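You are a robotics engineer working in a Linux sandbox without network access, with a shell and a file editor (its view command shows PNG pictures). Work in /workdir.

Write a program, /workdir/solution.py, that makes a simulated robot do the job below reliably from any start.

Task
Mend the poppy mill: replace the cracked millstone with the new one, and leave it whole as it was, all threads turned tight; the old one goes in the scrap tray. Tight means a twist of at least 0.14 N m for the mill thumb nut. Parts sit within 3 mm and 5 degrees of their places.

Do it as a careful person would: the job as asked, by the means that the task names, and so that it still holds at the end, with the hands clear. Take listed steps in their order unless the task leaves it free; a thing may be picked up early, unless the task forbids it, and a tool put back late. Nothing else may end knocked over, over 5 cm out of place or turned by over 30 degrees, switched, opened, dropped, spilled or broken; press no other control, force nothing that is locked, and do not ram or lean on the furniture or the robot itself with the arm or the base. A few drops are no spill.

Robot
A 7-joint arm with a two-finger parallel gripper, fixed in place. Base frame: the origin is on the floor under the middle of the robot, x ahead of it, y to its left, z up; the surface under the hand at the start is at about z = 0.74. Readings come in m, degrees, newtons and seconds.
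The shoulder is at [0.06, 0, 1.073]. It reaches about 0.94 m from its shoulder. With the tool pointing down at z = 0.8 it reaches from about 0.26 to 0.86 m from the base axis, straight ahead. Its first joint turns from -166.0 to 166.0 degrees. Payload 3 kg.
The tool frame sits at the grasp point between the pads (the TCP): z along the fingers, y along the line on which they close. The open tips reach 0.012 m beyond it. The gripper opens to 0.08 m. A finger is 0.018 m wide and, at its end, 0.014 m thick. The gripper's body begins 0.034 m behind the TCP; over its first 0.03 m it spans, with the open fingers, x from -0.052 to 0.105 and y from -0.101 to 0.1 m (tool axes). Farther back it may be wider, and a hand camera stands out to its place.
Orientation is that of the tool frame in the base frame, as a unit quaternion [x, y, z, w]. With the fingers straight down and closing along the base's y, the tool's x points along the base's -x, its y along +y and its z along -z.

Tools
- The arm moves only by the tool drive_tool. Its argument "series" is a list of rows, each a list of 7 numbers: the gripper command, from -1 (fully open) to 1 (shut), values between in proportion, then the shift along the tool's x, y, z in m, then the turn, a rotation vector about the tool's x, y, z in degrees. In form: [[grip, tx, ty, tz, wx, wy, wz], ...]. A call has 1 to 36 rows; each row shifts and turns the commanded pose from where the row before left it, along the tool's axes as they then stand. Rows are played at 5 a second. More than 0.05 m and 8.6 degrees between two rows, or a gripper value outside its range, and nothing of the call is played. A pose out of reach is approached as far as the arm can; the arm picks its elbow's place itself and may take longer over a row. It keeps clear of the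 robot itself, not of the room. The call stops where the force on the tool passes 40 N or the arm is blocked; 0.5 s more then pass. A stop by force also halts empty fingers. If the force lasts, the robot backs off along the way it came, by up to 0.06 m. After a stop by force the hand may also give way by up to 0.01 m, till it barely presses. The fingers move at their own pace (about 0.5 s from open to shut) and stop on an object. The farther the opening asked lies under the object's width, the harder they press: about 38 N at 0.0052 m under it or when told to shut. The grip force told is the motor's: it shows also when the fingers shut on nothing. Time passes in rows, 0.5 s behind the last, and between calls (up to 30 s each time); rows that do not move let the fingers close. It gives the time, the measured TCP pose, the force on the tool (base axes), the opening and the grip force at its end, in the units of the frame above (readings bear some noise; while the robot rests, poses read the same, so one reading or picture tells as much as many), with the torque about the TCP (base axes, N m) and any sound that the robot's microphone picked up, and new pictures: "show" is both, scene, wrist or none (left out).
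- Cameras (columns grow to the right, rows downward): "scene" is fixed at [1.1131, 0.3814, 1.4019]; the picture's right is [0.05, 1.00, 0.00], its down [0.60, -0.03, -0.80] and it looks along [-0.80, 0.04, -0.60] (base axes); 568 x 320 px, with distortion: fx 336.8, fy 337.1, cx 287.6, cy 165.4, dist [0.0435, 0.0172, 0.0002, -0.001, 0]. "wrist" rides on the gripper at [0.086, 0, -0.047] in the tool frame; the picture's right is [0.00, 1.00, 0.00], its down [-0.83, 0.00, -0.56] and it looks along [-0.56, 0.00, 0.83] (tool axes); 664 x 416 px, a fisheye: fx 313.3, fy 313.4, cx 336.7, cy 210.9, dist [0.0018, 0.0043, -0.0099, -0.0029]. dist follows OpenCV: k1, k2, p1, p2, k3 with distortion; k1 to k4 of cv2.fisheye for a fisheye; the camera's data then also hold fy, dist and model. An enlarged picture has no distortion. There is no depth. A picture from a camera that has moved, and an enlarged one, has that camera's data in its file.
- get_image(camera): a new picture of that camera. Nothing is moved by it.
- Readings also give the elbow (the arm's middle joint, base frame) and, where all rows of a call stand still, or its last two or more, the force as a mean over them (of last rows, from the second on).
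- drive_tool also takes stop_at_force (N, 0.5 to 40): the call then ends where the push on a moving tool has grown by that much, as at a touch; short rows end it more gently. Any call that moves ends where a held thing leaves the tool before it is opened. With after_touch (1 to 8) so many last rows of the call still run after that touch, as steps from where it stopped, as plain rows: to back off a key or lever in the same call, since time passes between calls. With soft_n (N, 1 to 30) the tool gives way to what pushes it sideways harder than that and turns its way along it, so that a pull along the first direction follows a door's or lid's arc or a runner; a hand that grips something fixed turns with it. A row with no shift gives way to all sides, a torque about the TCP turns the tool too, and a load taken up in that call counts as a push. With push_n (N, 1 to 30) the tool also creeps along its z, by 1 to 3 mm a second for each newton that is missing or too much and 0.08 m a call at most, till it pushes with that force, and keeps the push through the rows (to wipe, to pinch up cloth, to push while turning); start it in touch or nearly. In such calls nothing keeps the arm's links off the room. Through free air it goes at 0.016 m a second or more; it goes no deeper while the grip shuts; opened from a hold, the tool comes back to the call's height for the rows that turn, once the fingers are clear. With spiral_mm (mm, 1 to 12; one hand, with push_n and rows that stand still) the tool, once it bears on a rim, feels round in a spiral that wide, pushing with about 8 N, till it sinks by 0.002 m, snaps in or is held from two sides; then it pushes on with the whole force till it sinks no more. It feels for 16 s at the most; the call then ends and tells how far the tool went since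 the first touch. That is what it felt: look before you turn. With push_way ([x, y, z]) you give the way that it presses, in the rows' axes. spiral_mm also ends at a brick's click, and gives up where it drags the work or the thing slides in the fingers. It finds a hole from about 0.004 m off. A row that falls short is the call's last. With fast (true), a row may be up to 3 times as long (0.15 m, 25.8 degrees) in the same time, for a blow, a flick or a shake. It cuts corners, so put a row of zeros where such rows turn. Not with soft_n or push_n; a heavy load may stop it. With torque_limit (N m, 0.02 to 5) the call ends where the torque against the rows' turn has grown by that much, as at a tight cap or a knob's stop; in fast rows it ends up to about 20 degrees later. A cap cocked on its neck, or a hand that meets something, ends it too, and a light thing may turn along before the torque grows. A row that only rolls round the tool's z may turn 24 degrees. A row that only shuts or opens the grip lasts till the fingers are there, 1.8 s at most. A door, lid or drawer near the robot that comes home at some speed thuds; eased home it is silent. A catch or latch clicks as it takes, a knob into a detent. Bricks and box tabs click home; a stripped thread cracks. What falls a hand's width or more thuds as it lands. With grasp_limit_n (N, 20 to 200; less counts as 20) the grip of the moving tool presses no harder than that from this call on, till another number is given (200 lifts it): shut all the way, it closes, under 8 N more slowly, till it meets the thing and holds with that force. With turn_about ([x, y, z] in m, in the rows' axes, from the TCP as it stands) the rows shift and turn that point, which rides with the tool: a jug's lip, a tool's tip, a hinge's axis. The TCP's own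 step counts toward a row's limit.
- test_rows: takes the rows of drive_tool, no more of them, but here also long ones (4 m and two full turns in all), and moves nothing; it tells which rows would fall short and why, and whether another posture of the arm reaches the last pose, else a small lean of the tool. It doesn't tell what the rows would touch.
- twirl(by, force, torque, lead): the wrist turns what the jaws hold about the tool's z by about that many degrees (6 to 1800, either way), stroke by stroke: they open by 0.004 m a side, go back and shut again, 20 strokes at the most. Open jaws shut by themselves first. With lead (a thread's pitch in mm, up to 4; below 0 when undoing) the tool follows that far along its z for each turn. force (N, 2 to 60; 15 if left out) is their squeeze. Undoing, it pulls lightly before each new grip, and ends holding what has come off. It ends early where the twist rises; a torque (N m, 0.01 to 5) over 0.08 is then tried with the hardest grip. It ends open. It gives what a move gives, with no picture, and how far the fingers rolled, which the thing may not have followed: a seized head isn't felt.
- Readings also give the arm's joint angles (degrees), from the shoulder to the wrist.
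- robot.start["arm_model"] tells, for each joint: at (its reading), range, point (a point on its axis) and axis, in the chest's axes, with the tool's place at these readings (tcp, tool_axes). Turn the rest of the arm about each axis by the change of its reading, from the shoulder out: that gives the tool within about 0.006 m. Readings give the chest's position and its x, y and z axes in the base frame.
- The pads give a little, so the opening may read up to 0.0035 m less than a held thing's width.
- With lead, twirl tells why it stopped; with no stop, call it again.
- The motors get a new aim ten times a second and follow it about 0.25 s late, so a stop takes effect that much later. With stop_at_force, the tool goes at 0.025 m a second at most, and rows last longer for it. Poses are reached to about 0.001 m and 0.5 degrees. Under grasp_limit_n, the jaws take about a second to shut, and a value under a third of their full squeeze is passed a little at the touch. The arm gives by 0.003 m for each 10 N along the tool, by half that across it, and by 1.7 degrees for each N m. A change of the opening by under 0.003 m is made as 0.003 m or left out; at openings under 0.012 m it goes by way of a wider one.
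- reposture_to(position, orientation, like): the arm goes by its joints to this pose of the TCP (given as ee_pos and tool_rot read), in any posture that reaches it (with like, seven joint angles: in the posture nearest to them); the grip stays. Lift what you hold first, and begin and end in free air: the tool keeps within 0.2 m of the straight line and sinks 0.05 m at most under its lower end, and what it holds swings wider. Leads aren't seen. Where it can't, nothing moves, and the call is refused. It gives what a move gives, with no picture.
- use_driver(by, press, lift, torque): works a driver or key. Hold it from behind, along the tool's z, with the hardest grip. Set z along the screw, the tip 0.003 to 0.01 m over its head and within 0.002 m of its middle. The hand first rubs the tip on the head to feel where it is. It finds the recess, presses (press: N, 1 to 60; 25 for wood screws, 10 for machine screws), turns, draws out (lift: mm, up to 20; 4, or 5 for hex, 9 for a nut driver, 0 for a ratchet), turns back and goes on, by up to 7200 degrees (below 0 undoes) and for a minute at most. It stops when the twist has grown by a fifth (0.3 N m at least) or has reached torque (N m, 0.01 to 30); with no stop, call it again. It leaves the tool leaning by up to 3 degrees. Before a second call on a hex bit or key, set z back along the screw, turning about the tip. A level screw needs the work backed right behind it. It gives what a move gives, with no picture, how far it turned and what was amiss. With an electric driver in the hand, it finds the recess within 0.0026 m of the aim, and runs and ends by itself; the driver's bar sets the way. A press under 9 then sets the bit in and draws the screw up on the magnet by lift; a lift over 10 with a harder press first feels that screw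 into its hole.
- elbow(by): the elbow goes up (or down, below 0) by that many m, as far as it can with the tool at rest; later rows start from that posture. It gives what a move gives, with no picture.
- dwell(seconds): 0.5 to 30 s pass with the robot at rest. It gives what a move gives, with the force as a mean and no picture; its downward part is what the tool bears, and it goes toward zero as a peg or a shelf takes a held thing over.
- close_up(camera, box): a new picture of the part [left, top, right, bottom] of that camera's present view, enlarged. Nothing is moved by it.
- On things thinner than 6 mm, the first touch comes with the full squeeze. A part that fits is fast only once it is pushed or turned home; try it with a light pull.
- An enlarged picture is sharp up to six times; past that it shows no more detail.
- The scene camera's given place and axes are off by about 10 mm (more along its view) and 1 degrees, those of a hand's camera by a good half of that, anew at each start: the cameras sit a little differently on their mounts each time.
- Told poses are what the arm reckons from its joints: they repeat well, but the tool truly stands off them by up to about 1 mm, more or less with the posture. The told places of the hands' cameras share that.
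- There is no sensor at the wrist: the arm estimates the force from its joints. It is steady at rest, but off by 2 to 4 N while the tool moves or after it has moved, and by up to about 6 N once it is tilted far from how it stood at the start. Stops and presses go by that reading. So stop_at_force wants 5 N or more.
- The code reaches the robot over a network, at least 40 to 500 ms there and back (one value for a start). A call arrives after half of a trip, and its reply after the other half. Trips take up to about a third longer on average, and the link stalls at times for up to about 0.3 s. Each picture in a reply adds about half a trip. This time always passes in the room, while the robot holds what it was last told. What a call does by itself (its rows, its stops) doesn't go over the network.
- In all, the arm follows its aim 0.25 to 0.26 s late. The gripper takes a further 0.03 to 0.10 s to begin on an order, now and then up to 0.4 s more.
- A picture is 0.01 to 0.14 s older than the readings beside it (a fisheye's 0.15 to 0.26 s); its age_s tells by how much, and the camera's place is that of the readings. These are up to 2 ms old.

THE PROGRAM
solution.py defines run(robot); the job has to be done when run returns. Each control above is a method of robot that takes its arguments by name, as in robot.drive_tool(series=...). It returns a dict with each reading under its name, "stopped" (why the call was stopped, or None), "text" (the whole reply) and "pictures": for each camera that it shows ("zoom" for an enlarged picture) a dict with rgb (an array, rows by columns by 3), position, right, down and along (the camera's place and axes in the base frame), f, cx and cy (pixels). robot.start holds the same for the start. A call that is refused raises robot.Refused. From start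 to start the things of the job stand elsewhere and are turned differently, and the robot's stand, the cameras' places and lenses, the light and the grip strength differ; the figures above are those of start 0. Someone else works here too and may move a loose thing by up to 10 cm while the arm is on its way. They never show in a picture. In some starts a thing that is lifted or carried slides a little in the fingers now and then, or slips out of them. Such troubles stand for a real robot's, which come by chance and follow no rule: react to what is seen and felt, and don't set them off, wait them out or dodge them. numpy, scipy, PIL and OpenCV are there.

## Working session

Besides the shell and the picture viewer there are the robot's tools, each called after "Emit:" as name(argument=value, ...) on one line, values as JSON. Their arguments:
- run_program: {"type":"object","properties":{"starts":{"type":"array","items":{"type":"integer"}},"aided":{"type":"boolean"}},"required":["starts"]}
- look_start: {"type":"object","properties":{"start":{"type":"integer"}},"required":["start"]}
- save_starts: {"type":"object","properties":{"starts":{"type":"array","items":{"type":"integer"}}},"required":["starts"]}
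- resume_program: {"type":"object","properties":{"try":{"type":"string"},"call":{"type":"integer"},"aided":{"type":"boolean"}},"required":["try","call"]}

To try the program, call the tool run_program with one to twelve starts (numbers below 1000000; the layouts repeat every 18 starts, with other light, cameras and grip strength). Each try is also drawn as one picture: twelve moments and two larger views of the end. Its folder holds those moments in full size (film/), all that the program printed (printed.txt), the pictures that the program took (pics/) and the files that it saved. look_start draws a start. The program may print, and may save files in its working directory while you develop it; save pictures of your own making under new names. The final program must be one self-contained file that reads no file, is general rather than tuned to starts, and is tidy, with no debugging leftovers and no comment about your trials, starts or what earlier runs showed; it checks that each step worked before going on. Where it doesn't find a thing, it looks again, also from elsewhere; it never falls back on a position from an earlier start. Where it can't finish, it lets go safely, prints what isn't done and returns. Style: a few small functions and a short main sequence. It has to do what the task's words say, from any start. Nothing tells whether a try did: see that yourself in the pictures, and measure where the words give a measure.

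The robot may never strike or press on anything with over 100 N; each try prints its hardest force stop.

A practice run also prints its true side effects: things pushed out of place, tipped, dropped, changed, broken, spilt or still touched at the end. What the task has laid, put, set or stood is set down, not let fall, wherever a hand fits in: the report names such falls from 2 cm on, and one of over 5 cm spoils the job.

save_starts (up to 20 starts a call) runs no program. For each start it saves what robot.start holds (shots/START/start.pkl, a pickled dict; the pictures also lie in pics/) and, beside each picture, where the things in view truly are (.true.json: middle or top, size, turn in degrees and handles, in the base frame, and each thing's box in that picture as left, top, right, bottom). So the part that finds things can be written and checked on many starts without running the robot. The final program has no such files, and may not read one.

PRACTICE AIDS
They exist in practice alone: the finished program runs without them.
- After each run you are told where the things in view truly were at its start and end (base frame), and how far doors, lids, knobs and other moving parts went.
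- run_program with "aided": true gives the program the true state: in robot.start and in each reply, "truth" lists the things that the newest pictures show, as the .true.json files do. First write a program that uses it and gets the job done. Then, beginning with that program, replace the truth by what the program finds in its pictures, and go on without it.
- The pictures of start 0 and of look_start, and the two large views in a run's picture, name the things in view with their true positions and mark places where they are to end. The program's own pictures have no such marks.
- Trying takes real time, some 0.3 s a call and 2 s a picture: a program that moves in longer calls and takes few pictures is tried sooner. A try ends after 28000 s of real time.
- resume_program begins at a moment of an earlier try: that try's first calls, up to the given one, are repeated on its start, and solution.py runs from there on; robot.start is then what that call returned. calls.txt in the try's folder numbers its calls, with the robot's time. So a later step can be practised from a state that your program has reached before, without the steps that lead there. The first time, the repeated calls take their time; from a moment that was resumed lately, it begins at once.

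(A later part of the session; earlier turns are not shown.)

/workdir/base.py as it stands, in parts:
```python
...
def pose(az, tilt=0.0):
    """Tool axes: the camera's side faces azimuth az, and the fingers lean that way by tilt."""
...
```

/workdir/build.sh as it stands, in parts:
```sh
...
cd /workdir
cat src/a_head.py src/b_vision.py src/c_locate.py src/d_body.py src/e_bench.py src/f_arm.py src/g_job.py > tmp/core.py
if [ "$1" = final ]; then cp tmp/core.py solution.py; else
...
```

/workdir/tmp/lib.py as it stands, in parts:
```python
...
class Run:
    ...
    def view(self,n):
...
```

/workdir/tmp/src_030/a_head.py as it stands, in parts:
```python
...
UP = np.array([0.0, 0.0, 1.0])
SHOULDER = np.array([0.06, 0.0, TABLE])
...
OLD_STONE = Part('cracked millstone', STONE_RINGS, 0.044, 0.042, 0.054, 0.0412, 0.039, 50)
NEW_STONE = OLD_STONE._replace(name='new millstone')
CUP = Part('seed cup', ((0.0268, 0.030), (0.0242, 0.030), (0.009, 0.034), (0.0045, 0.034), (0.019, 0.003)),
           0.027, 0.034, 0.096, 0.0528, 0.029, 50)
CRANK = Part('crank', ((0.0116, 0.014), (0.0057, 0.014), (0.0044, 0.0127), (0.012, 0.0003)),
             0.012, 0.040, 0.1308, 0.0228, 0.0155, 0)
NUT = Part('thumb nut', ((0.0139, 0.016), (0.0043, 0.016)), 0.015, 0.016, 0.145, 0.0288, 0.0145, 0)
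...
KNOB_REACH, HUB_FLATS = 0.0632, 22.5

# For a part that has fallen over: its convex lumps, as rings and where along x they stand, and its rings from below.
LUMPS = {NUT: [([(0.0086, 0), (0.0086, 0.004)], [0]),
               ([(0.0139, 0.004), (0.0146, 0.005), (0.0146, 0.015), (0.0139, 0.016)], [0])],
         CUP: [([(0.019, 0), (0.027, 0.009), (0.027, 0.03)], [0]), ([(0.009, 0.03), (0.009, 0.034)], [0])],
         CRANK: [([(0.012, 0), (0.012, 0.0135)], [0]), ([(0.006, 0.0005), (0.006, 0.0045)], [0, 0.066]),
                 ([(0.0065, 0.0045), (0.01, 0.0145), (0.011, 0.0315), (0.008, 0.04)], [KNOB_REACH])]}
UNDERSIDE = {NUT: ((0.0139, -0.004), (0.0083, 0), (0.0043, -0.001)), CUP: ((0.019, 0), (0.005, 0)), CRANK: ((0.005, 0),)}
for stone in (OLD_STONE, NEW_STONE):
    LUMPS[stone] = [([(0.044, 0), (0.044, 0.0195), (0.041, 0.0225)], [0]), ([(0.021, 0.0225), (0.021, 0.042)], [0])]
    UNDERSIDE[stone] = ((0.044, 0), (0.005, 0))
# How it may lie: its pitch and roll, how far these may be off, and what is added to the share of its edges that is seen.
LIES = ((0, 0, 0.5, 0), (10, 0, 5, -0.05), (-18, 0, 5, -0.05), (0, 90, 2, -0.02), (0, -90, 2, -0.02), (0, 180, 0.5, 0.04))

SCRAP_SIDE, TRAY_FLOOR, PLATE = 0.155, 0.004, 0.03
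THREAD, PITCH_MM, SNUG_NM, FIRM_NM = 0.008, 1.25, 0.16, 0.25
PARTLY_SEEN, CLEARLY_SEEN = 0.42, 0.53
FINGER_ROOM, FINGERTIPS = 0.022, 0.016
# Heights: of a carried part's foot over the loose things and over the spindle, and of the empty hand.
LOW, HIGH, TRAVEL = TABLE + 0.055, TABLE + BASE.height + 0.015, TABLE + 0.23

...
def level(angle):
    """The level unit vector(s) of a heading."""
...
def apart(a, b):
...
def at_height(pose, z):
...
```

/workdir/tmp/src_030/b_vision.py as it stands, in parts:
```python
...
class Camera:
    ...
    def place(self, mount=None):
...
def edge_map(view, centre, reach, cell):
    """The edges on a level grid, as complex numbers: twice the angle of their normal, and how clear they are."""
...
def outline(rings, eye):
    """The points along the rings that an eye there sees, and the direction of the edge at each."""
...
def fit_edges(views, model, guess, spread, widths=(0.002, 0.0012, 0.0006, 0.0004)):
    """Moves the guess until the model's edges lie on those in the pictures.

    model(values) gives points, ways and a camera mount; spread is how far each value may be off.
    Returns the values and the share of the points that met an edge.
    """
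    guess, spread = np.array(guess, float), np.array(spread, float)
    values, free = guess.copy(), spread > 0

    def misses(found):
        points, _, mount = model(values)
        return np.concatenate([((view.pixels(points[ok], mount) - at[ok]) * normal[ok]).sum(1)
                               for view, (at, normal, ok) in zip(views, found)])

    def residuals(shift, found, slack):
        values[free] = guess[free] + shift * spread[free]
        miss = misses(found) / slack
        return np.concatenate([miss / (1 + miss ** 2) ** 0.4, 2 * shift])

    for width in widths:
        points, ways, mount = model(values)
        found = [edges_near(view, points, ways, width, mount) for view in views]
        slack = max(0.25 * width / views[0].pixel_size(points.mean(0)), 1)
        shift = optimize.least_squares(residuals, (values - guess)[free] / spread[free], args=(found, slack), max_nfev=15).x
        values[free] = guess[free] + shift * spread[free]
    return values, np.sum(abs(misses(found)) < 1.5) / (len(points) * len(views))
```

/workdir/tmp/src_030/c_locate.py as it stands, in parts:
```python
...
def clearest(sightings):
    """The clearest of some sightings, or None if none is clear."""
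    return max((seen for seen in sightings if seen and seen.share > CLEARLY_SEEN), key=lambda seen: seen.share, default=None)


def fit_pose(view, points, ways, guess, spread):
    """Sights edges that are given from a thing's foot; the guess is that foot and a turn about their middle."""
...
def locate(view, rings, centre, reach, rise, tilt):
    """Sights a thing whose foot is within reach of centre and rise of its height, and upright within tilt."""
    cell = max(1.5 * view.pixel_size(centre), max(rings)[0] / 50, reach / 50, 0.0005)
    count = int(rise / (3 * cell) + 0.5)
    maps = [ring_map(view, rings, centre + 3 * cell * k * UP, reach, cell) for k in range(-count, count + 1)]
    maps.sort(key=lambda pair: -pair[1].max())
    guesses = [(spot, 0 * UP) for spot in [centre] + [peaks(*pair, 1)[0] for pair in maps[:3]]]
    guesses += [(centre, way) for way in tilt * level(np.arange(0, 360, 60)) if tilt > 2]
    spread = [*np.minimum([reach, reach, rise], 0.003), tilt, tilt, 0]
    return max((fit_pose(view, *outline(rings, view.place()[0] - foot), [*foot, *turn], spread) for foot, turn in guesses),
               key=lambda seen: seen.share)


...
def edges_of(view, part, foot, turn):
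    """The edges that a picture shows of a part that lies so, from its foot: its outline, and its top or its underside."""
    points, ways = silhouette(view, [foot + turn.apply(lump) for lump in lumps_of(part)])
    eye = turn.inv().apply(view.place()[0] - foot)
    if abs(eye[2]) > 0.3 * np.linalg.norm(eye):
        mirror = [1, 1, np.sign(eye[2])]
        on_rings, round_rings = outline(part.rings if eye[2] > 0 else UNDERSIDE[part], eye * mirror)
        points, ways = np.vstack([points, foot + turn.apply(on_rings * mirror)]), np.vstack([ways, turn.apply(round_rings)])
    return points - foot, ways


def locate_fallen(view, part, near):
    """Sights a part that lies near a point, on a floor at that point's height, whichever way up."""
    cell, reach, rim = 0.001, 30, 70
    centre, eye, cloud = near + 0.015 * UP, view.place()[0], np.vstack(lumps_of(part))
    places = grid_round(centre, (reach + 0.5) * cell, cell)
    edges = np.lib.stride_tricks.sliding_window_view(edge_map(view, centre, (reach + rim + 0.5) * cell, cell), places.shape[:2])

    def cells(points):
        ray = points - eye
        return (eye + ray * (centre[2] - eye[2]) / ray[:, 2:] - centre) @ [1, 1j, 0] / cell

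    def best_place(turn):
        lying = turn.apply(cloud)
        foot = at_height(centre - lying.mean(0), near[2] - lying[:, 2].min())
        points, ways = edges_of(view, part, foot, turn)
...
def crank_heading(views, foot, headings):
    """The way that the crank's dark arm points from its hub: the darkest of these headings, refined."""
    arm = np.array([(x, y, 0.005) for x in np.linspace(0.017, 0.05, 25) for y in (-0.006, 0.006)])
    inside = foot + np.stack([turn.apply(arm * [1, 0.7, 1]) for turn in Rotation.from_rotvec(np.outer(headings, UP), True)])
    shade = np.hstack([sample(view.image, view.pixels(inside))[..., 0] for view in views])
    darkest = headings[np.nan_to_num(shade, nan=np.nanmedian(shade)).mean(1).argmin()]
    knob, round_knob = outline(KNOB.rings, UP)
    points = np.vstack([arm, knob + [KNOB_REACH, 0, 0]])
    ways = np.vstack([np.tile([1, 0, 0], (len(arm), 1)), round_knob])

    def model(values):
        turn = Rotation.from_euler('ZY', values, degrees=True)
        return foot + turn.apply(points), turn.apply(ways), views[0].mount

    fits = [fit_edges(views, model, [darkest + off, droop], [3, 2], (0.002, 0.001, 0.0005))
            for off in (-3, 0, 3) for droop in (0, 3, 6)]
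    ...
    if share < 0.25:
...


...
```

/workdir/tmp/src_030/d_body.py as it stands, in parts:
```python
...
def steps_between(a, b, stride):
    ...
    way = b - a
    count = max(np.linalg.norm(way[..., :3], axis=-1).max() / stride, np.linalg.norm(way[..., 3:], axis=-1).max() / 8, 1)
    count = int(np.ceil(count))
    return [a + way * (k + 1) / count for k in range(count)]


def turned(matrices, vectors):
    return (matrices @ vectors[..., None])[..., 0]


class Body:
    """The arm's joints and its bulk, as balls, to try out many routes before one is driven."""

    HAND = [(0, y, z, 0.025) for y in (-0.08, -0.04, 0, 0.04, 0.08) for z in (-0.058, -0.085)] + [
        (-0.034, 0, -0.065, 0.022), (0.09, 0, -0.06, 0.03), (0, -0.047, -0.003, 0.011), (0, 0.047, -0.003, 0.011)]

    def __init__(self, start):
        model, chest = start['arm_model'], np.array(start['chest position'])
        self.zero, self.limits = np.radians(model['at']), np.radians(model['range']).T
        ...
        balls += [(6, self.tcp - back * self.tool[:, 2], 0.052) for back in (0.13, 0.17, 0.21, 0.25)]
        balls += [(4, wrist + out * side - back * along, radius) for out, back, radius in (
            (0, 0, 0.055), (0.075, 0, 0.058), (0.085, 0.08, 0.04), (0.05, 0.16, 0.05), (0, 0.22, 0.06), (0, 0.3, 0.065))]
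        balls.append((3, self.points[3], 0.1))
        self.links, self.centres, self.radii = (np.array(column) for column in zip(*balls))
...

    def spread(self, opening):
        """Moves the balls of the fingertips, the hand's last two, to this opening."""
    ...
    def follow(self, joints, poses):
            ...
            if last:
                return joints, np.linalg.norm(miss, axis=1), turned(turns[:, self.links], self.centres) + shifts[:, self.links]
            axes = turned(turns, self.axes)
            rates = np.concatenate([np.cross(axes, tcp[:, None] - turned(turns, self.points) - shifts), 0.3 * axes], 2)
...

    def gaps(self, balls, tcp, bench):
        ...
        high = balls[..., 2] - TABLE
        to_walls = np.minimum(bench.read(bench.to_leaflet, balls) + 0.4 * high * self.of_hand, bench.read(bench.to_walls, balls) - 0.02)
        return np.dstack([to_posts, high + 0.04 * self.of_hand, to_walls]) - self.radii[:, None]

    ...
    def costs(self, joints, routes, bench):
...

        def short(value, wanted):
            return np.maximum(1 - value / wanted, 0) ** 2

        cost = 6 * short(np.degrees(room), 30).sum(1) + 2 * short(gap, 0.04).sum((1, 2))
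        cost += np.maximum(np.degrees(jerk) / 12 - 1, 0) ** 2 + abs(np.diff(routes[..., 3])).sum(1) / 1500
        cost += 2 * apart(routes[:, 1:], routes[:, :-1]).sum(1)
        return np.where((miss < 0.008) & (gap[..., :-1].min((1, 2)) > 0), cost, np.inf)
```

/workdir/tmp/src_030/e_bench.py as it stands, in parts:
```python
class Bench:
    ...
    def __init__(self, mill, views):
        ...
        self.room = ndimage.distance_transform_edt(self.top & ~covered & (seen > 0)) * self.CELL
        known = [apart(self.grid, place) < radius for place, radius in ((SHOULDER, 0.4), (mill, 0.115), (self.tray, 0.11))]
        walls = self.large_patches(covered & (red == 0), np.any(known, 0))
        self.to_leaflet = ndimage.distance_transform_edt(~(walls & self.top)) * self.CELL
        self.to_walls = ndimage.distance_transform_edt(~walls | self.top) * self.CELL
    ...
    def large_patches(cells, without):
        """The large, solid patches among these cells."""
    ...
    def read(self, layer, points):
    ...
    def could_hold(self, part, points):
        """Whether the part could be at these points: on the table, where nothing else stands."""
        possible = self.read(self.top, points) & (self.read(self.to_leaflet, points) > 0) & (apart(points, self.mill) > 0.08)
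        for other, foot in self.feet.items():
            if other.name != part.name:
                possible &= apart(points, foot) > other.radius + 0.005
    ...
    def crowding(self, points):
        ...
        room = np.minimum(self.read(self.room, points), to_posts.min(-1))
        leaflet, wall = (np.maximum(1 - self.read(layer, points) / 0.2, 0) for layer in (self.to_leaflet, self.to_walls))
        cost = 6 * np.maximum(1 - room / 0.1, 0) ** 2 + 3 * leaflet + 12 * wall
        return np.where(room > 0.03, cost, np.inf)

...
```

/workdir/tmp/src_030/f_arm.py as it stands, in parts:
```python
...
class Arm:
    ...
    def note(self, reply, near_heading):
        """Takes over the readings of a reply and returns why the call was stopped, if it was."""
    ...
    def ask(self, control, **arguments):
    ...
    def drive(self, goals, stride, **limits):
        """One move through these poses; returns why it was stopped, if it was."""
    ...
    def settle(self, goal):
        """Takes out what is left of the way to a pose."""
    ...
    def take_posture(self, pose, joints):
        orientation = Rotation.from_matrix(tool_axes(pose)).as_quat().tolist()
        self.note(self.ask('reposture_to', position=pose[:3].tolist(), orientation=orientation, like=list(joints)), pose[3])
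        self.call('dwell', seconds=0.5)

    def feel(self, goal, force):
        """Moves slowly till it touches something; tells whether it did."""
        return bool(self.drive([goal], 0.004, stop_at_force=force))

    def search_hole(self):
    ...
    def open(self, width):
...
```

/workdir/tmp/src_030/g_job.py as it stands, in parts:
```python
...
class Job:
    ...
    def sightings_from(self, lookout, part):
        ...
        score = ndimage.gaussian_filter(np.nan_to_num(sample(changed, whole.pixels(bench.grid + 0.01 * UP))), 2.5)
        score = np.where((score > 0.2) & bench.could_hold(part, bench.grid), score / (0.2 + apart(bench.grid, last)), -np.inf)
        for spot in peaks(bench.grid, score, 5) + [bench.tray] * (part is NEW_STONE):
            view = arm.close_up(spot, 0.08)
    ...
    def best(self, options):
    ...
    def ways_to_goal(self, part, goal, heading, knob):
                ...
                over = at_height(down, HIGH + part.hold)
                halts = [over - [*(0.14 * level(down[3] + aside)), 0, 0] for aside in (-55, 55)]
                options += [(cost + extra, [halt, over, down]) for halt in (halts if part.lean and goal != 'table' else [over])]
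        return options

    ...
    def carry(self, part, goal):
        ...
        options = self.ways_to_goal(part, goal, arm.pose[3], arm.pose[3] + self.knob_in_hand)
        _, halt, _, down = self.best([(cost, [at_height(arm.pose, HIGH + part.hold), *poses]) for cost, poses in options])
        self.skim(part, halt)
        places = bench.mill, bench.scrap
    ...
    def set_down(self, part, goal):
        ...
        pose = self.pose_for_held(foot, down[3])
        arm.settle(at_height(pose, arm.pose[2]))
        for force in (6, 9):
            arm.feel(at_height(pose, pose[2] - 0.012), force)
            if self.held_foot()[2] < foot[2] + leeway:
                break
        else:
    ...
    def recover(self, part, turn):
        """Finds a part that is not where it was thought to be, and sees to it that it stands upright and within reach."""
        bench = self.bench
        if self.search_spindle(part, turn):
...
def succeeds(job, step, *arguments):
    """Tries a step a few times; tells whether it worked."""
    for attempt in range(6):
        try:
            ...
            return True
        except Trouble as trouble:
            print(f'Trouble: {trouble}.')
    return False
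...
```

```bash
cd /workdir && sed -n 92,118p runs/030_start42/log.txt | cut -c1-260; echo; grep -h "STOP" runs/030_start4*/log.txt | grep "stop_at_force': 6" | sed 's/.*F\[/F[/' | cut -c1-200 | head -50
```

```text
   TEXT finger_force: 17.8 | fingers rolled: -840.0 | strokes: 5 | stopped: it has come off its thread and is still held 
#67 t300.5 drive_tool {'series': 2} p[0.206, 0.5065, 0.913] h124.6 l-0.2 gap0.0287 G36.1 F[0.6, 0.8, -2.6] T[-0.3, -0.01, -0.32] q[2.0, 33.0, 73.0, 129.0, -44.0, 49.0, -200.0] 
#68 t302.6 drive_tool {'series': 7, 'stop_at_force': 20} p[0.2061, 0.5067, 0.9308] h124.6 l-0.5 gap0.0287 G36.0 F[0.3, -0.7, -1.0] T[-0.18, 0.04, -0.1] q[-1.0, 34.0, 77.0, 128.0, -44.0, 53.0, -201.0] 
>> set_down thumb nut table
>> carry thumb nut table
>> skim thumb nut [0.352, 0.382, 0.931, 84.563, 0.0]
#69 t306.1 drive_tool {'series': 13} p[0.351, 0.3822, 0.8085] h85.0 l0.2 gap0.0286 G36.1 F[0.4, 0.7, -0.3] T[-0.14, 0.18, -0.18] q[-8.0, 35.0, 54.0, 136.0, -55.0, 34.0, -175.0] 
>> see_held thumb nut
#70 close_up {'camera': 'wrist', 'box': [242.0, 203.0, 454.0, 415.0]}
  -- locate n2 r0.0139 near[0.351, 0.3822, 0.794] reach0.01 -> [0.351, 0.3828, 0.7931] ax[0.5, -0.2] share 0.95 [0.3s]
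#71 t307.9 drive_tool {'series': 3} p[0.3517, 0.3816, 0.8084] h84.5 l0.2 gap0.0286 G36.2 F[1.4, 0.7, -0.2] T[-0.2, 0.07, -0.2] q[-8.0, 35.0, 54.0, 136.0, -54.0, 34.0, -174.0] 
#72 t311.6 drive_tool {'series': 19, 'stop_at_force': 6} p[0.3512, 0.3812, 0.7561] h84.5 l-0.2 gap0.0286 G35.9 F[-1.2, -1.0, -1.7] T[-0.1, -0.11, -0.08] q[0.0, 41.0, 45.0, 133.0, -64.0, 31.0, -168.0] STOP stopped in row 16: the force on the tool passed its lim
>> let_go thumb nut
#73 t312.9 drive_tool {'series': 2} p[0.3512, 0.3813, 0.7561] h84.5 l-0.2 gap0.0506 G0.0 F[-1.0, -1.0, -1.3] T[-0.04, -0.06, -0.06] q[0.0, 41.0, 45.0, 133.0, -64.0, 31.0, -168.0] 
#74 t317.0 drive_tool {'series': 17, 'stop_at_force': 15} p[0.351, 0.3812, 0.8148] h84.5 l-0.2 gap0.0506 G0.1 F[-0.6, -0.9, -1.9] T[-0.17, -0.13, -0.31] q[-8.0, 34.0, 55.0, 137.0, -54.0, 35.0, -175.0] 
#75 close_up {'camera': 'wrist', 'box': [262.0, 158.0, 424.0, 320.0]}
  -- locate n2 r0.0139 near[0.3512, 0.3817, 0.742] reach0.012 -> [0.3515, 0.3814, 0.7408] ax[-0.0, 0.0] share 0.97 [0.1s]
>> transfer 0 crank table
>> pick crank table
#76 t319.7 drive_tool {'series': 8} p[0.3514, 0.3812, 1.0196] h84.5 l-0.1 gap0.0506 G0.0 F[1.1, -0.5, -0.5] T[-0.23, 0.13, -0.11] q[-50.0, 28.0, 107.0, 134.0, -32.0, 59.0, -188.0] 
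#77 t324.9 reposture_to {'position': [0.17, 0.37, 1.22], 'orientation': [-0.59, 0.8, -0.08, -0.1], 'like': [69.5, -21.6, 3.2, 117.0, 1.0, 99.2, -1.0]} p[0.1685, 0.3678, 1.2205] h-106.7 l14.6 gap0.0506 G0.0 F[0.2, 1.4, -2.5] T[-0.18, 0.2, 0.0] q[67.0, -22.0, 5.
#78 t326.1 dwell {'seconds': 0.5} p[0.1686, 0.3679, 1.2204] h-106.6 l14.6 gap0.0506 G0.0 F[0.3, 1.3, -2.5] T[-0.18, 0.2, 0.0] q[67.0, -22.0, 5.0, 117.0, 2.0, 99.0, -2.0] 
>> hover_over crank table
#79 t327.4 drive_tool {'series': 2} p[0.1686, 0.3679, 1.2204] h-106.6 l14.6 gap0.0446 G0.1 F[0.3, 1.4, -2.5] T[-0.18, 0.2, -0.01] q[67.0, -22.0, 5.0, 117.0, 2.0, 99.0, -2.0] 
#80 t331.2 drive_tool {'series': 11} p[0.2078, 0.5062, 0.9702] h-172.5 l0.0 gap0.0446 G0.0 F[-0.1, -0.6, -0.8] T[-0.08, -0.02, -0.15] q[60.0, 4.0, 14.0, 130.0, -1.0, 46.0, 67.0] 
#81 t332.5 drive_tool {'series': 3} p[0.2069, 0.5066, 0.9367] h-172.4 l0.0 gap0.0446 G0.0 F[-0.2, 0.1, -0.9] T[-0.17, -0.14, -0.27] q[60.0, 8.0, 14.0, 131.0, -3.0, 42.0, 68.0] 
#82 close_up {'camera': 'wrist', 'box': [163.0, 0.0, 519.0, 356.0]}

F[-0.1, 0.1, -1.0] T[-0.06, 0.02, 0.05] q[4.0, 28.0, 20.0, 142.0, -38.0, 14.0, -159.0] STOP stopped in row 16: the force on the tool changed by as much as was asked; the commanded pose now lies on the
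F[-0.2, -0.8, -0.3] T[0.09, -0.07, 0.05] q[17.0, 38.0, -15.0, 118.0, 12.0, 23.0, -118.0] STOP stopped in row 16: the force on the tool changed by as much as was asked; the commanded pose now lies on t
F[-0.8, 0.2, -0.2] T[-0.19, -0.23, -0.18] q[25.0, 30.0, -26.0, 138.0, 120.0, 52.0, 24.0] STOP stopped in row 16: the force on the tool changed by as much as was asked; the commanded pose now lies on t
F[-0.8, 0.6, -3.6] T[-0.11, -0.11, -0.03] q[21.0, 64.0, -26.0, 75.0, 113.0, 31.0, 71.0] STOP stopped in row 15: the force on the tool changed by as much as was asked; the commanded pose now lies on th
F[-0.3, -0.9, 2.6] T[0.26, 0.11, -0.05] q[-8.0, 42.0, 40.0, 126.0, -55.0, 31.0, -140.0] STOP stopped in row 17: the force on the tool changed by as much as was asked; the commanded pose now lies on th
F[-0.7, -0.1, 0.4] T[0.12, 0.09, 0.08] q[43.0, 40.0, 24.0, 118.0, -44.0, 26.0, 76.0] STOP stopped in row 16: the force on the tool changed by as much as was asked; the commanded pose now lies on the r
F[0.5, -3.5, 1.7] T[0.13, -0.07, -0.3] q[15.0, 32.0, 21.0, 132.0, 73.0, 41.0, 26.0] STOP stopped in row 16: the force on the tool changed by as much as was asked; the commanded pose now lies on the ro
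F[-0.4, -1.7, -3.0] T[0.15, 0.16, -0.01] q[20.0, 64.0, 14.0, 65.0, -45.0, 95.0, -31.0] STOP stopped in row 15: the force on the tool changed by as much as was asked; the commanded pose now lies on the
F[-1.2, -1.0, -1.7] T[-0.1, -0.11, -0.08] q[0.0, 41.0, 45.0, 133.0, -64.0, 31.0, -168.0] STOP stopped in row 16: the force on the tool passed its limit at 40 N (the readings are from after the stop); 
F[0.2, -0.1, 0.8] T[-0.27, 0.04, -0.06] q[94.0, 55.0, 12.0, 83.0, -22.0, 43.0, 85.0] STOP stopped in row 15: the force on the tool changed by as much as was asked; the commanded pose now lies on the r
F[0.0, 0.1, -1.4] T[-0.1, 0.15, -0.09] q[27.0, 66.0, -8.0, 65.0, 59.0, 76.0, 50.0] STOP stopped in row 17: the force on the tool changed by as much as was asked; the commanded pose now lies on the row
F[0.1, -0.3, -3.7] T[-0.12, -0.31, -0.07] q[60.0, 51.0, -1.0, 90.0, -58.0, 62.0, -46.0] STOP stopped in row 16: the force on the tool changed by as much as was asked; the commanded pose now lies on th
F[-1.7, 1.2, -0.4] T[-0.15, 0.08, -0.04] q[17.0, 34.0, 22.0, 129.0, -33.0, 22.0, -140.0] STOP stopped in row 16: the force on the tool changed by as much as was asked; the commanded pose now lies on t
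F[0.0, 1.0, -2.3] T[-0.12, 0.19, -0.04] q[62.0, 31.0, -4.0, 130.0, -7.0, 19.0, 95.0] STOP stopped in row 16: the force on the tool changed by as much as was asked; the commanded pose now lies on the r
F[-2.7, -0.5, 2.5] T[-0.09, 0.17, -0.5] q[27.0, 38.0, -21.0, 121.0, 133.0, 40.0, 33.0] STOP stopped in row 17: the force on the tool changed by as much as was asked; the commanded pose now lies on the
F[-3.2, 0.6, -3.2] T[0.02, -0.16, -0.47] q[20.0, 58.0, -14.0, 81.0, 120.0, 19.0, 60.0] STOP stopped in row 16: the force on the tool changed by as much as was asked; the commanded pose now lies on the
F[-1.9, -0.3, 0.7] T[0.2, -0.05, 0.1] q[49.0, 25.0, 16.0, 148.0, -36.0, 11.0, -60.0] STOP stopped in row 16: the force on the tool changed by as much as was asked; the commanded pose now lies on the r
F[-0.9, -0.1, 1.2] T[0.07, 0.15, 0.17] q[64.0, 31.0, 12.0, 134.0, -8.0, 12.0, -42.0] STOP stopped in row 16: the force on the tool changed by as much as was asked; the commanded pose now lies on the r
F[-1.4, 2.4, 1.2] T[0.21, 0.16, 0.11] q[52.0, 32.0, -14.0, 130.0, 119.0, 44.0, 26.0] STOP stopped in row 16: the force on the tool changed by as much as was asked; the commanded pose now lies on the r
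F[-2.4, 1.9, -2.2] T[0.06, 0.11, -0.04] q[55.0, 49.0, -14.0, 97.0, 118.0, 32.0, 50.0] STOP stopped in row 15: the force on the tool changed by as much as was asked; the commanded pose now lies on the 
F[2.2, -0.5, 0.2] T[0.25, 0.28, 0.1] q[55.0, 37.0, 30.0, 129.0, -44.0, 26.0, -128.0] STOP stopped in row 16: the force on the tool changed by as much as was asked; the commanded pose now lies on the r
F[2.2, 0.1, 0.9] T[0.11, 0.35, 0.22] q[86.0, 24.0, -9.0, 149.0, -7.0, 7.0, 86.0] STOP stopped in row 16: the force on the tool changed by as much as was asked; the commanded pose now lies on the row's
F[0.5, -1.7, -1.5] T[0.08, -0.09, 0.21] q[76.0, 30.0, -10.0, 133.0, -50.0, 56.0, -21.0] STOP stopped in row 16: the force on the tool changed by as much as was asked; the commanded pose now lies on th
F[0.8, -2.4, -3.2] T[0.13, 0.25, 0.39] q[58.0, 34.0, -16.0, 123.0, -135.0, 26.0, -14.0] STOP stopped in row 15: the force on the tool changed by as much as was asked; the commanded pose now lies on th
F[-0.6, -1.4, -0.1] T[0.19, -0.05, -0.1] q[-18.0, 30.0, 22.0, 138.0, -39.0, 18.0, -88.0] STOP stopped in row 16: the force on the tool changed by as much as was asked; the commanded pose now lies on t
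F[-0.6, 1.1, -0.4] T[-0.02, 0.13, -0.03] q[-16.0, 51.0, 7.0, 91.0, -14.0, 34.0, 36.0] STOP stopped in row 16: the force on the tool changed by as much as was asked; the commanded pose now lies on the 
F[0.3, 1.0, -1.4] T[-0.27, -0.07, -0.16] q[-10.0, 32.0, 3.0, 129.0, 118.0, 37.0, 22.0] STOP stopped in row 16: the force on the tool changed by as much as was asked; the commanded pose now lies on the
F[-0.1, -0.8, -2.1] T[0.02, -0.17, 0.08] q[-0.0, 85.0, -5.0, 33.0, 65.0, 31.0, 100.0] STOP stopped in row 16: the force on the tool changed by as much as was asked; the commanded pose now lies on the 
F[0.7, 0.4, -0.9] T[-0.12, -0.04, 0.04] q[19.0, 31.0, 22.0, 135.0, -36.0, 20.0, -171.0] STOP stopped in row 16: the force on the tool changed by as much as was asked; the commanded pose now lies on th
F[0.1, 0.1, 1.2] T[-0.07, -0.07, 0.11] q[56.0, 24.0, 15.0, 149.0, 3.0, 8.0, -97.0] STOP stopped in row 16: the force on the tool changed by as much as was asked; the commanded pose now lies on the row
F[0.5, -0.8, 0.8] T[-0.03, -0.24, 0.23] q[54.0, 29.0, -12.0, 136.0, 60.0, 63.0, 15.0] STOP stopped in row 16: the force on the tool changed by as much as was asked; the commanded pose now lies on the 
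F[-2.3, 3.0, -3.7] T[-0.33, -0.34, -0.4] q[51.0, 45.0, -14.0, 100.0, -126.0, 15.0, -29.0] STOP stopped in row 15: the force on the tool changed by as much as was asked; the commanded pose now lies on 
F[-1.4, -1.7, -0.1] T[0.1, -0.27, 0.16] q[62.0, 50.0, -34.0, 110.0, 73.0, 91.0, 16.0] STOP stopped in row 23: the force on the tool changed by as much as was asked; the commanded pose now lies on the 
F[-1.0, 0.0, 0.9] T[0.13, -0.09, 0.03] q[31.0, 42.0, 29.0, 117.0, -40.0, 31.0, -129.0] STOP stopped in row 16: the force on the tool changed by as much as was asked; the commanded pose now lies on the
F[-1.9, 0.5, 1.3] T[0.24, -0.23, -0.1] q[61.0, 43.0, -9.0, 107.0, 6.0, 27.0, 44.0] STOP stopped in row 16: the force on the tool changed by as much as was asked; the commanded pose now lies on the row
F[-1.9, -0.6, 0.0] T[0.1, -0.35, 0.06] q[90.0, 42.0, 13.0, 112.0, -119.0, 38.0, -38.0] STOP stopped in row 16: the force on the tool changed by as much as was asked; the commanded pose now lies on the
F[0.0, 1.4, -4.5] T[0.09, -0.12, 0.07] q[49.0, 75.0, -4.0, 50.0, 73.0, 37.0, 82.0] STOP stopped in row 15: the force on the tool changed by as much as was asked; the commanded pose now lies on the row
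F[-0.5, -1.0, 1.0] T[0.02, -0.05, -0.09] q[48.0, 54.0, 54.0, 122.0, -70.0, 45.0, -185.0] STOP stopped in row 16: the force on the tool changed by as much as was asked; the commanded pose now lies on t
F[-2.1, 1.2, -0.8] T[-0.1, -0.39, -0.05] q[64.0, 31.0, -17.0, 130.0, 29.0, 26.0, 15.0] STOP stopped in row 16: the force on the tool changed by as much as was asked; the commanded pose now lies on the
F[-1.2, -0.1, -2.0] T[-0.04, -0.14, -0.06] q[96.0, 46.0, 12.0, 102.0, -59.0, 72.0, -30.0] STOP stopped in row 16: the force on the tool changed by as much as was asked; the commanded pose now lies on 
F[-1.9, 0.5, -2.6] T[-0.01, 0.07, 0.03] q[57.0, 57.0, -8.0, 79.0, -50.0, 62.0, -52.0] STOP stopped in row 15: the force on the tool changed by as much as was asked; the commanded pose now lies on the 
```

```bash
cd /workdir && cp -r src tmp/src_ctx7 && python - <<'EOF'
import re
def sub(path, old, new):
    s = open(path).read()
    assert s.count(old) == 1, (path, old, s.count(old))
    open(path, 'w').write(s.replace(old, new))

a = 'src/a_head.py'
s = open(a).read()
i = s.index('# For a part that has fallen over'); j = s.index('SCRAP_SIDE, TRAY_FLOOR')
s = s[:i] + '''# For a part that has fallen over: its convex lumps, as rings and where along x they stand, and its rings from below.
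STONE_LUMPS = [([(0.044, 0), (0.044, 0.0195), (0.041, 0.0225)], [0]), ([(0.021, 0.0225), (0.021, 0.042)], [0])]
LUMPS = {OLD_STONE: STONE_LUMPS,
         NEW_STONE: STONE_LUMPS,
         CUP: [([(0.019, 0), (0.027, 0.009), (0.027, 0.03)], [0]), ([(0.009, 0.03), (0.009, 0.034)], [0])],
         CRANK: [([(0.012, 0), (0.012, 0.0135)], [0]), ([(0.006, 0.0005), (0.006, 0.0045)], [0, 0.066]),
                 ([(0.0065, 0.0045), (0.01, 0.0145), (0.011, 0.0315), (0.008, 0.04)], [KNOB_REACH])],
         NUT: [([(0.0086, 0), (0.0086, 0.004)], [0]),
               ([(0.0139, 0.004), (0.0146, 0.005), (0.0146, 0.015), (0.0139, 0.016)], [0])]}
UNDERSIDE = {OLD_STONE: ((0.044, 0), (0.005, 0)),
             NEW_STONE: ((0.044, 0), (0.005, 0)),
             CUP: ((0.019, 0), (0.005, 0)),
             CRANK: ((0.005, 0),),
             NUT: ((0.0139, -0.004), (0.0083, 0), (0.0043, -0.001))}
# How it may lie: its pitch and roll, how far these may be off, and a bonus on the share of its edges that is seen.
LIES = ((0, 0, 0.5, 0), (10, 0, 5, -0.05), (-18, 0, 5, -0.05),
        (0, 90, 2, -0.02), (0, -90, 2, -0.02), (0, 180, 0.5, 0.04))

''' + s[j:]
open(a, 'w').write(s)

b = 'src/b_vision.py'
sub(b, '''        shift = optimize.least_squares(residuals, (values - guess)[free] / spread[free], args=(found, slack), max_nfev=15).x
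''', '''        shift = (values - guess)[free] / spread[free]
        shift = optimize.least_squares(residuals, shift, args=(found, slack), max_nfev=15).x
''')

c = 'src/c_locate.py'
sub(c, '''    return max((seen for seen in sightings if seen and seen.share > CLEARLY_SEEN), key=lambda seen: seen.share, default=None)
''', '''    clear = [seen for seen in sightings if seen and seen.share > CLEARLY_SEEN]
    return max(clear, key=lambda seen: seen.share, default=None)
''')
sub(c, '''    return max((fit_pose(view, *outline(rings, view.place()[0] - foot), [*foot, *turn], spread) for foot, turn in guesses),
               key=lambda seen: seen.share)
''', '''    fits = [fit_pose(view, *outline(rings, view.place()[0] - foot), [*foot, *turn], spread) for foot, turn in guesses]
    return max(fits, key=lambda seen: seen.share)
''')
sub(c, '''    """The edges that a picture shows of a part that lies so, from its foot: its outline, and its top or its underside."""
''', '''    """The edges that a picture shows of a part that lies so, from its foot: its outline, and its top or underside."""
''')
sub(c, '''        points, ways = np.vstack([points, foot + turn.apply(on_rings * mirror)]), np.vstack([ways, turn.apply(round_rings)])
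''', '''        points = np.vstack([points, foot + turn.apply(on_rings * mirror)])
        ways = np.vstack([ways, turn.apply(round_rings)])
''')
sub(c, '''    edges = np.lib.stride_tricks.sliding_window_view(edge_map(view, centre, (reach + rim + 0.5) * cell, cell), places.shape[:2])
''', '''    edges = edge_map(view, centre, (reach + rim + 0.5) * cell, cell)
    edges = np.lib.stride_tricks.sliding_window_view(edges, places.shape[:2])
''')
sub(c, '''    inside = foot + np.stack([turn.apply(arm * [1, 0.7, 1]) for turn in Rotation.from_rotvec(np.outer(headings, UP), True)])
''', '''    turns = Rotation.from_rotvec(np.outer(headings, UP), degrees=True)
    inside = foot + np.stack([turn.apply(arm * [1, 0.7, 1]) for turn in turns])
''')

d = 'src/d_body.py'
sub(d, '''    count = max(np.linalg.norm(way[..., :3], axis=-1).max() / stride, np.linalg.norm(way[..., 3:], axis=-1).max() / 8, 1)
    count = int(np.ceil(count))
''', '''    shift, turn = (np.linalg.norm(values, axis=-1).max() for values in (way[..., :3], way[..., 3:]))
    count = int(np.ceil(max(shift / stride, turn / 8, 1)))
''')
sub(d, '''        balls += [(4, wrist + out * side - back * along, radius) for out, back, radius in (
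            (0, 0, 0.055), (0.075, 0, 0.058), (0.085, 0.08, 0.04), (0.05, 0.16, 0.05), (0, 0.22, 0.06), (0, 0.3, 0.065))]
''', '''        balls += [(4, wrist + out * side - back * along, radius) for out, back, radius in self.FOREARM]
''')
sub(d, '''        (-0.034, 0, -0.065, 0.022), (0.09, 0, -0.06, 0.03), (0, -0.047, -0.003, 0.011), (0, 0.047, -0.003, 0.011)]
''', '''        (-0.034, 0, -0.065, 0.022), (0.09, 0, -0.06, 0.03), (0, -0.047, -0.003, 0.011), (0, 0.047, -0.003, 0.011)]
    FOREARM = [(0, 0, 0.055), (0.075, 0, 0.058), (0.085, 0.08, 0.04),
               (0.05, 0.16, 0.05), (0, 0.22, 0.06), (0, 0.3, 0.065)]
''')
sub(d, '''                return joints, np.linalg.norm(miss, axis=1), turned(turns[:, self.links], self.centres) + shifts[:, self.links]
''', '''                balls = turned(turns[:, self.links], self.centres) + shifts[:, self.links]
                return joints, np.linalg.norm(miss, axis=1), balls
''')
sub(d, '''        to_walls = np.minimum(bench.read(bench.to_leaflet, balls) + 0.4 * high * self.of_hand, bench.read(bench.to_walls, balls) - 0.02)
''', '''        to_leaflet = bench.read(bench.to_leaflet, balls) + 0.4 * high * self.of_hand
        to_walls = np.minimum(to_leaflet, bench.read(bench.to_walls, balls) - 0.02)
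''')

e = 'src/e_bench.py'
sub(e, '''        known = [apart(self.grid, place) < radius for place, radius in ((SHOULDER, 0.4), (mill, 0.115), (self.tray, 0.11))]
        walls = self.large_patches(covered & (red == 0), np.any(known, 0))
''', '''        known = (SHOULDER, 0.4), (mill, 0.115), (self.tray, 0.11)
        explained = np.any([apart(self.grid, place) < radius for place, radius in known], 0)
        walls = self.large_patches(covered & (red == 0), explained)
''')
sub(e, '''        possible = self.read(self.top, points) & (self.read(self.to_leaflet, points) > 0) & (apart(points, self.mill) > 0.08)
''', '''        possible = self.read(self.top, points) & (self.read(self.to_leaflet, points) > 0)
        possible &= apart(points, self.mill) > 0.08
''')
sub(e, '''        leaflet, wall = (np.maximum(1 - self.read(layer, points) / 0.2, 0) for layer in (self.to_leaflet, self.to_walls))
        cost = 6 * np.maximum(1 - room / 0.1, 0) ** 2 + 3 * leaflet + 12 * wall
''', '''        cost = 6 * lack(room, 0.1) ** 2
        cost += 3 * lack(self.read(self.to_leaflet, points), 0.2) + 12 * lack(self.read(self.to_walls, points), 0.2)
''')
sub(d, '''
        def short(value, wanted):
            return np.maximum(1 - value / wanted, 0) ** 2

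        cost = 6 * short(np.degrees(room), 30).sum(1) + 2 * short(gap, 0.04).sum((1, 2))
''', '''        cost = 6 * (lack(np.degrees(room), 30) ** 2).sum(1) + 2 * (lack(gap, 0.04) ** 2).sum((1, 2))
''')
sub(d, '''def turned(matrices, vectors):
    return (matrices @ vectors[..., None])[..., 0]
''', '''def turned(matrices, vectors):
    return (matrices @ vectors[..., None])[..., 0]


def lack(value, wanted):
    """The share of what is wanted that is missing."""
    return np.maximum(1 - value / wanted, 0)
''')

f = 'src/f_arm.py'
sub(f, '''        self.note(self.ask('reposture_to', position=pose[:3].tolist(), orientation=orientation, like=list(joints)), pose[3])
''', '''        reply = self.ask('reposture_to', position=pose[:3].tolist(), orientation=orientation, like=list(joints))
        self.note(reply, pose[3])
''')
sub(f, '''    def feel(self, goal, force):
        """Moves slowly till it touches something; tells whether it did."""
        return bool(self.drive([goal], 0.004, stop_at_force=force))
''', '''    def feel(self, goal, force, stride=0.004):
        """Moves slowly till it touches something; tells whether it did."""
        return bool(self.drive([goal], stride, stop_at_force=force))
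''')

g = 'src/g_job.py'
sub(g, '''        score = np.where((score > 0.2) & bench.could_hold(part, bench.grid), score / (0.2 + apart(bench.grid, last)), -np.inf)
''', '''        possible = (score > 0.2) & bench.could_hold(part, bench.grid)
        score = np.where(possible, score / (0.2 + apart(bench.grid, last)), -np.inf)
''')
sub(g, '''                halts = [over - [*(0.14 * level(down[3] + aside)), 0, 0] for aside in (-55, 55)]
                options += [(cost + extra, [halt, over, down]) for halt in (halts if part.lean and goal != 'table' else [over])]
''', '''                halts = [over]
                if part.lean and goal != 'table':
                    halts = [over - [*(0.14 * level(down[3] + aside)), 0, 0] for aside in (-55, 55)]
                options += [(cost + extra, [halt, over, down]) for halt in halts]
''')
sub(g, '''        _, halt, _, down = self.best([(cost, [at_height(arm.pose, HIGH + part.hold), *poses]) for cost, poses in options])
''', '''        lifted = at_height(arm.pose, HIGH + part.hold)
        _, halt, _, down = self.best([(cost, [lifted, *poses]) for cost, poses in options])
''')
sub(g, '''        """Finds a part that is not where it was thought to be, and sees to it that it stands upright and within reach."""
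''', '''        """Finds a part that is not where it was thought to be, and leaves it upright and within reach."""
''')
sub(g, '''        arm.settle(at_height(pose, arm.pose[2]))
        for force in (6, 9):
            arm.feel(at_height(pose, pose[2] - 0.012), force)
''', '''        arm.settle(at_height(pose, arm.pose[2]))
        arm.feel(at_height(pose, pose[2] + leeway + 0.004), 6)
        for force in (6, 9):
            arm.feel(at_height(pose, pose[2] - 0.012), force, 0.002)
''')
sub(g, '''    """Tries a step a few times; tells whether it worked."""
''', '''    """Tries a step a few times; tells whether it worked. A picture that makes no sense is a trouble like any other."""
''')
sub(g, '''        except Trouble as trouble:
            print(f'Trouble''', '''        except (Trouble, IndexError, ValueError) as trouble:
            print(f'Trouble''')
EOF
awk 'length > 120 {print FILENAME": "FNR": "length}' src/[a-g]_*.py; ./build.sh final; python - <<'EOF'
import ast,re,sys
sys.path.insert(0,'/workdir')
import solution
src=open('/workdir/solution.py').read()
t=ast.parse(src)
names=[]
for n in ast.walk(t):
    if isinstance(n,(ast.FunctionDef,ast.ClassDef)): names.append(n.name)
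for n in t.body:
    if isinstance(n,ast.Assign):
        for x in ast.walk(n.targets[0]):
            if isinstance(x,ast.Name): names.append(x.id)
for n in names:
    if len(re.findall(r'\b'+re.escape(n)+r'\b',src))<2: print('unused',n)
# unused locals
for fn in ast.walk(t):
    if isinstance(fn,ast.FunctionDef):
        st={x.id for x in ast.walk(fn) if isinstance(x,ast.Name) and isinstance(x.ctx,ast.Store)}|{a.arg for a in fn.args.args}
        ld={x.id for x in ast.walk(fn) if isinstance(x,ast.Name) and isinstance(x.ctx,ast.Load)}
        u=st-ld-{'_','self'}
        if u: print(fn.name,u)
        L=fn.end_lineno-fn.lineno+1
        if L>24: print('long',fn.name,L)
EOF
```

```text
1339 solution.py
unused run
long fit_edges 27
long locate_fallen 32
long ways_to_goal 25
long stand_up 27
```

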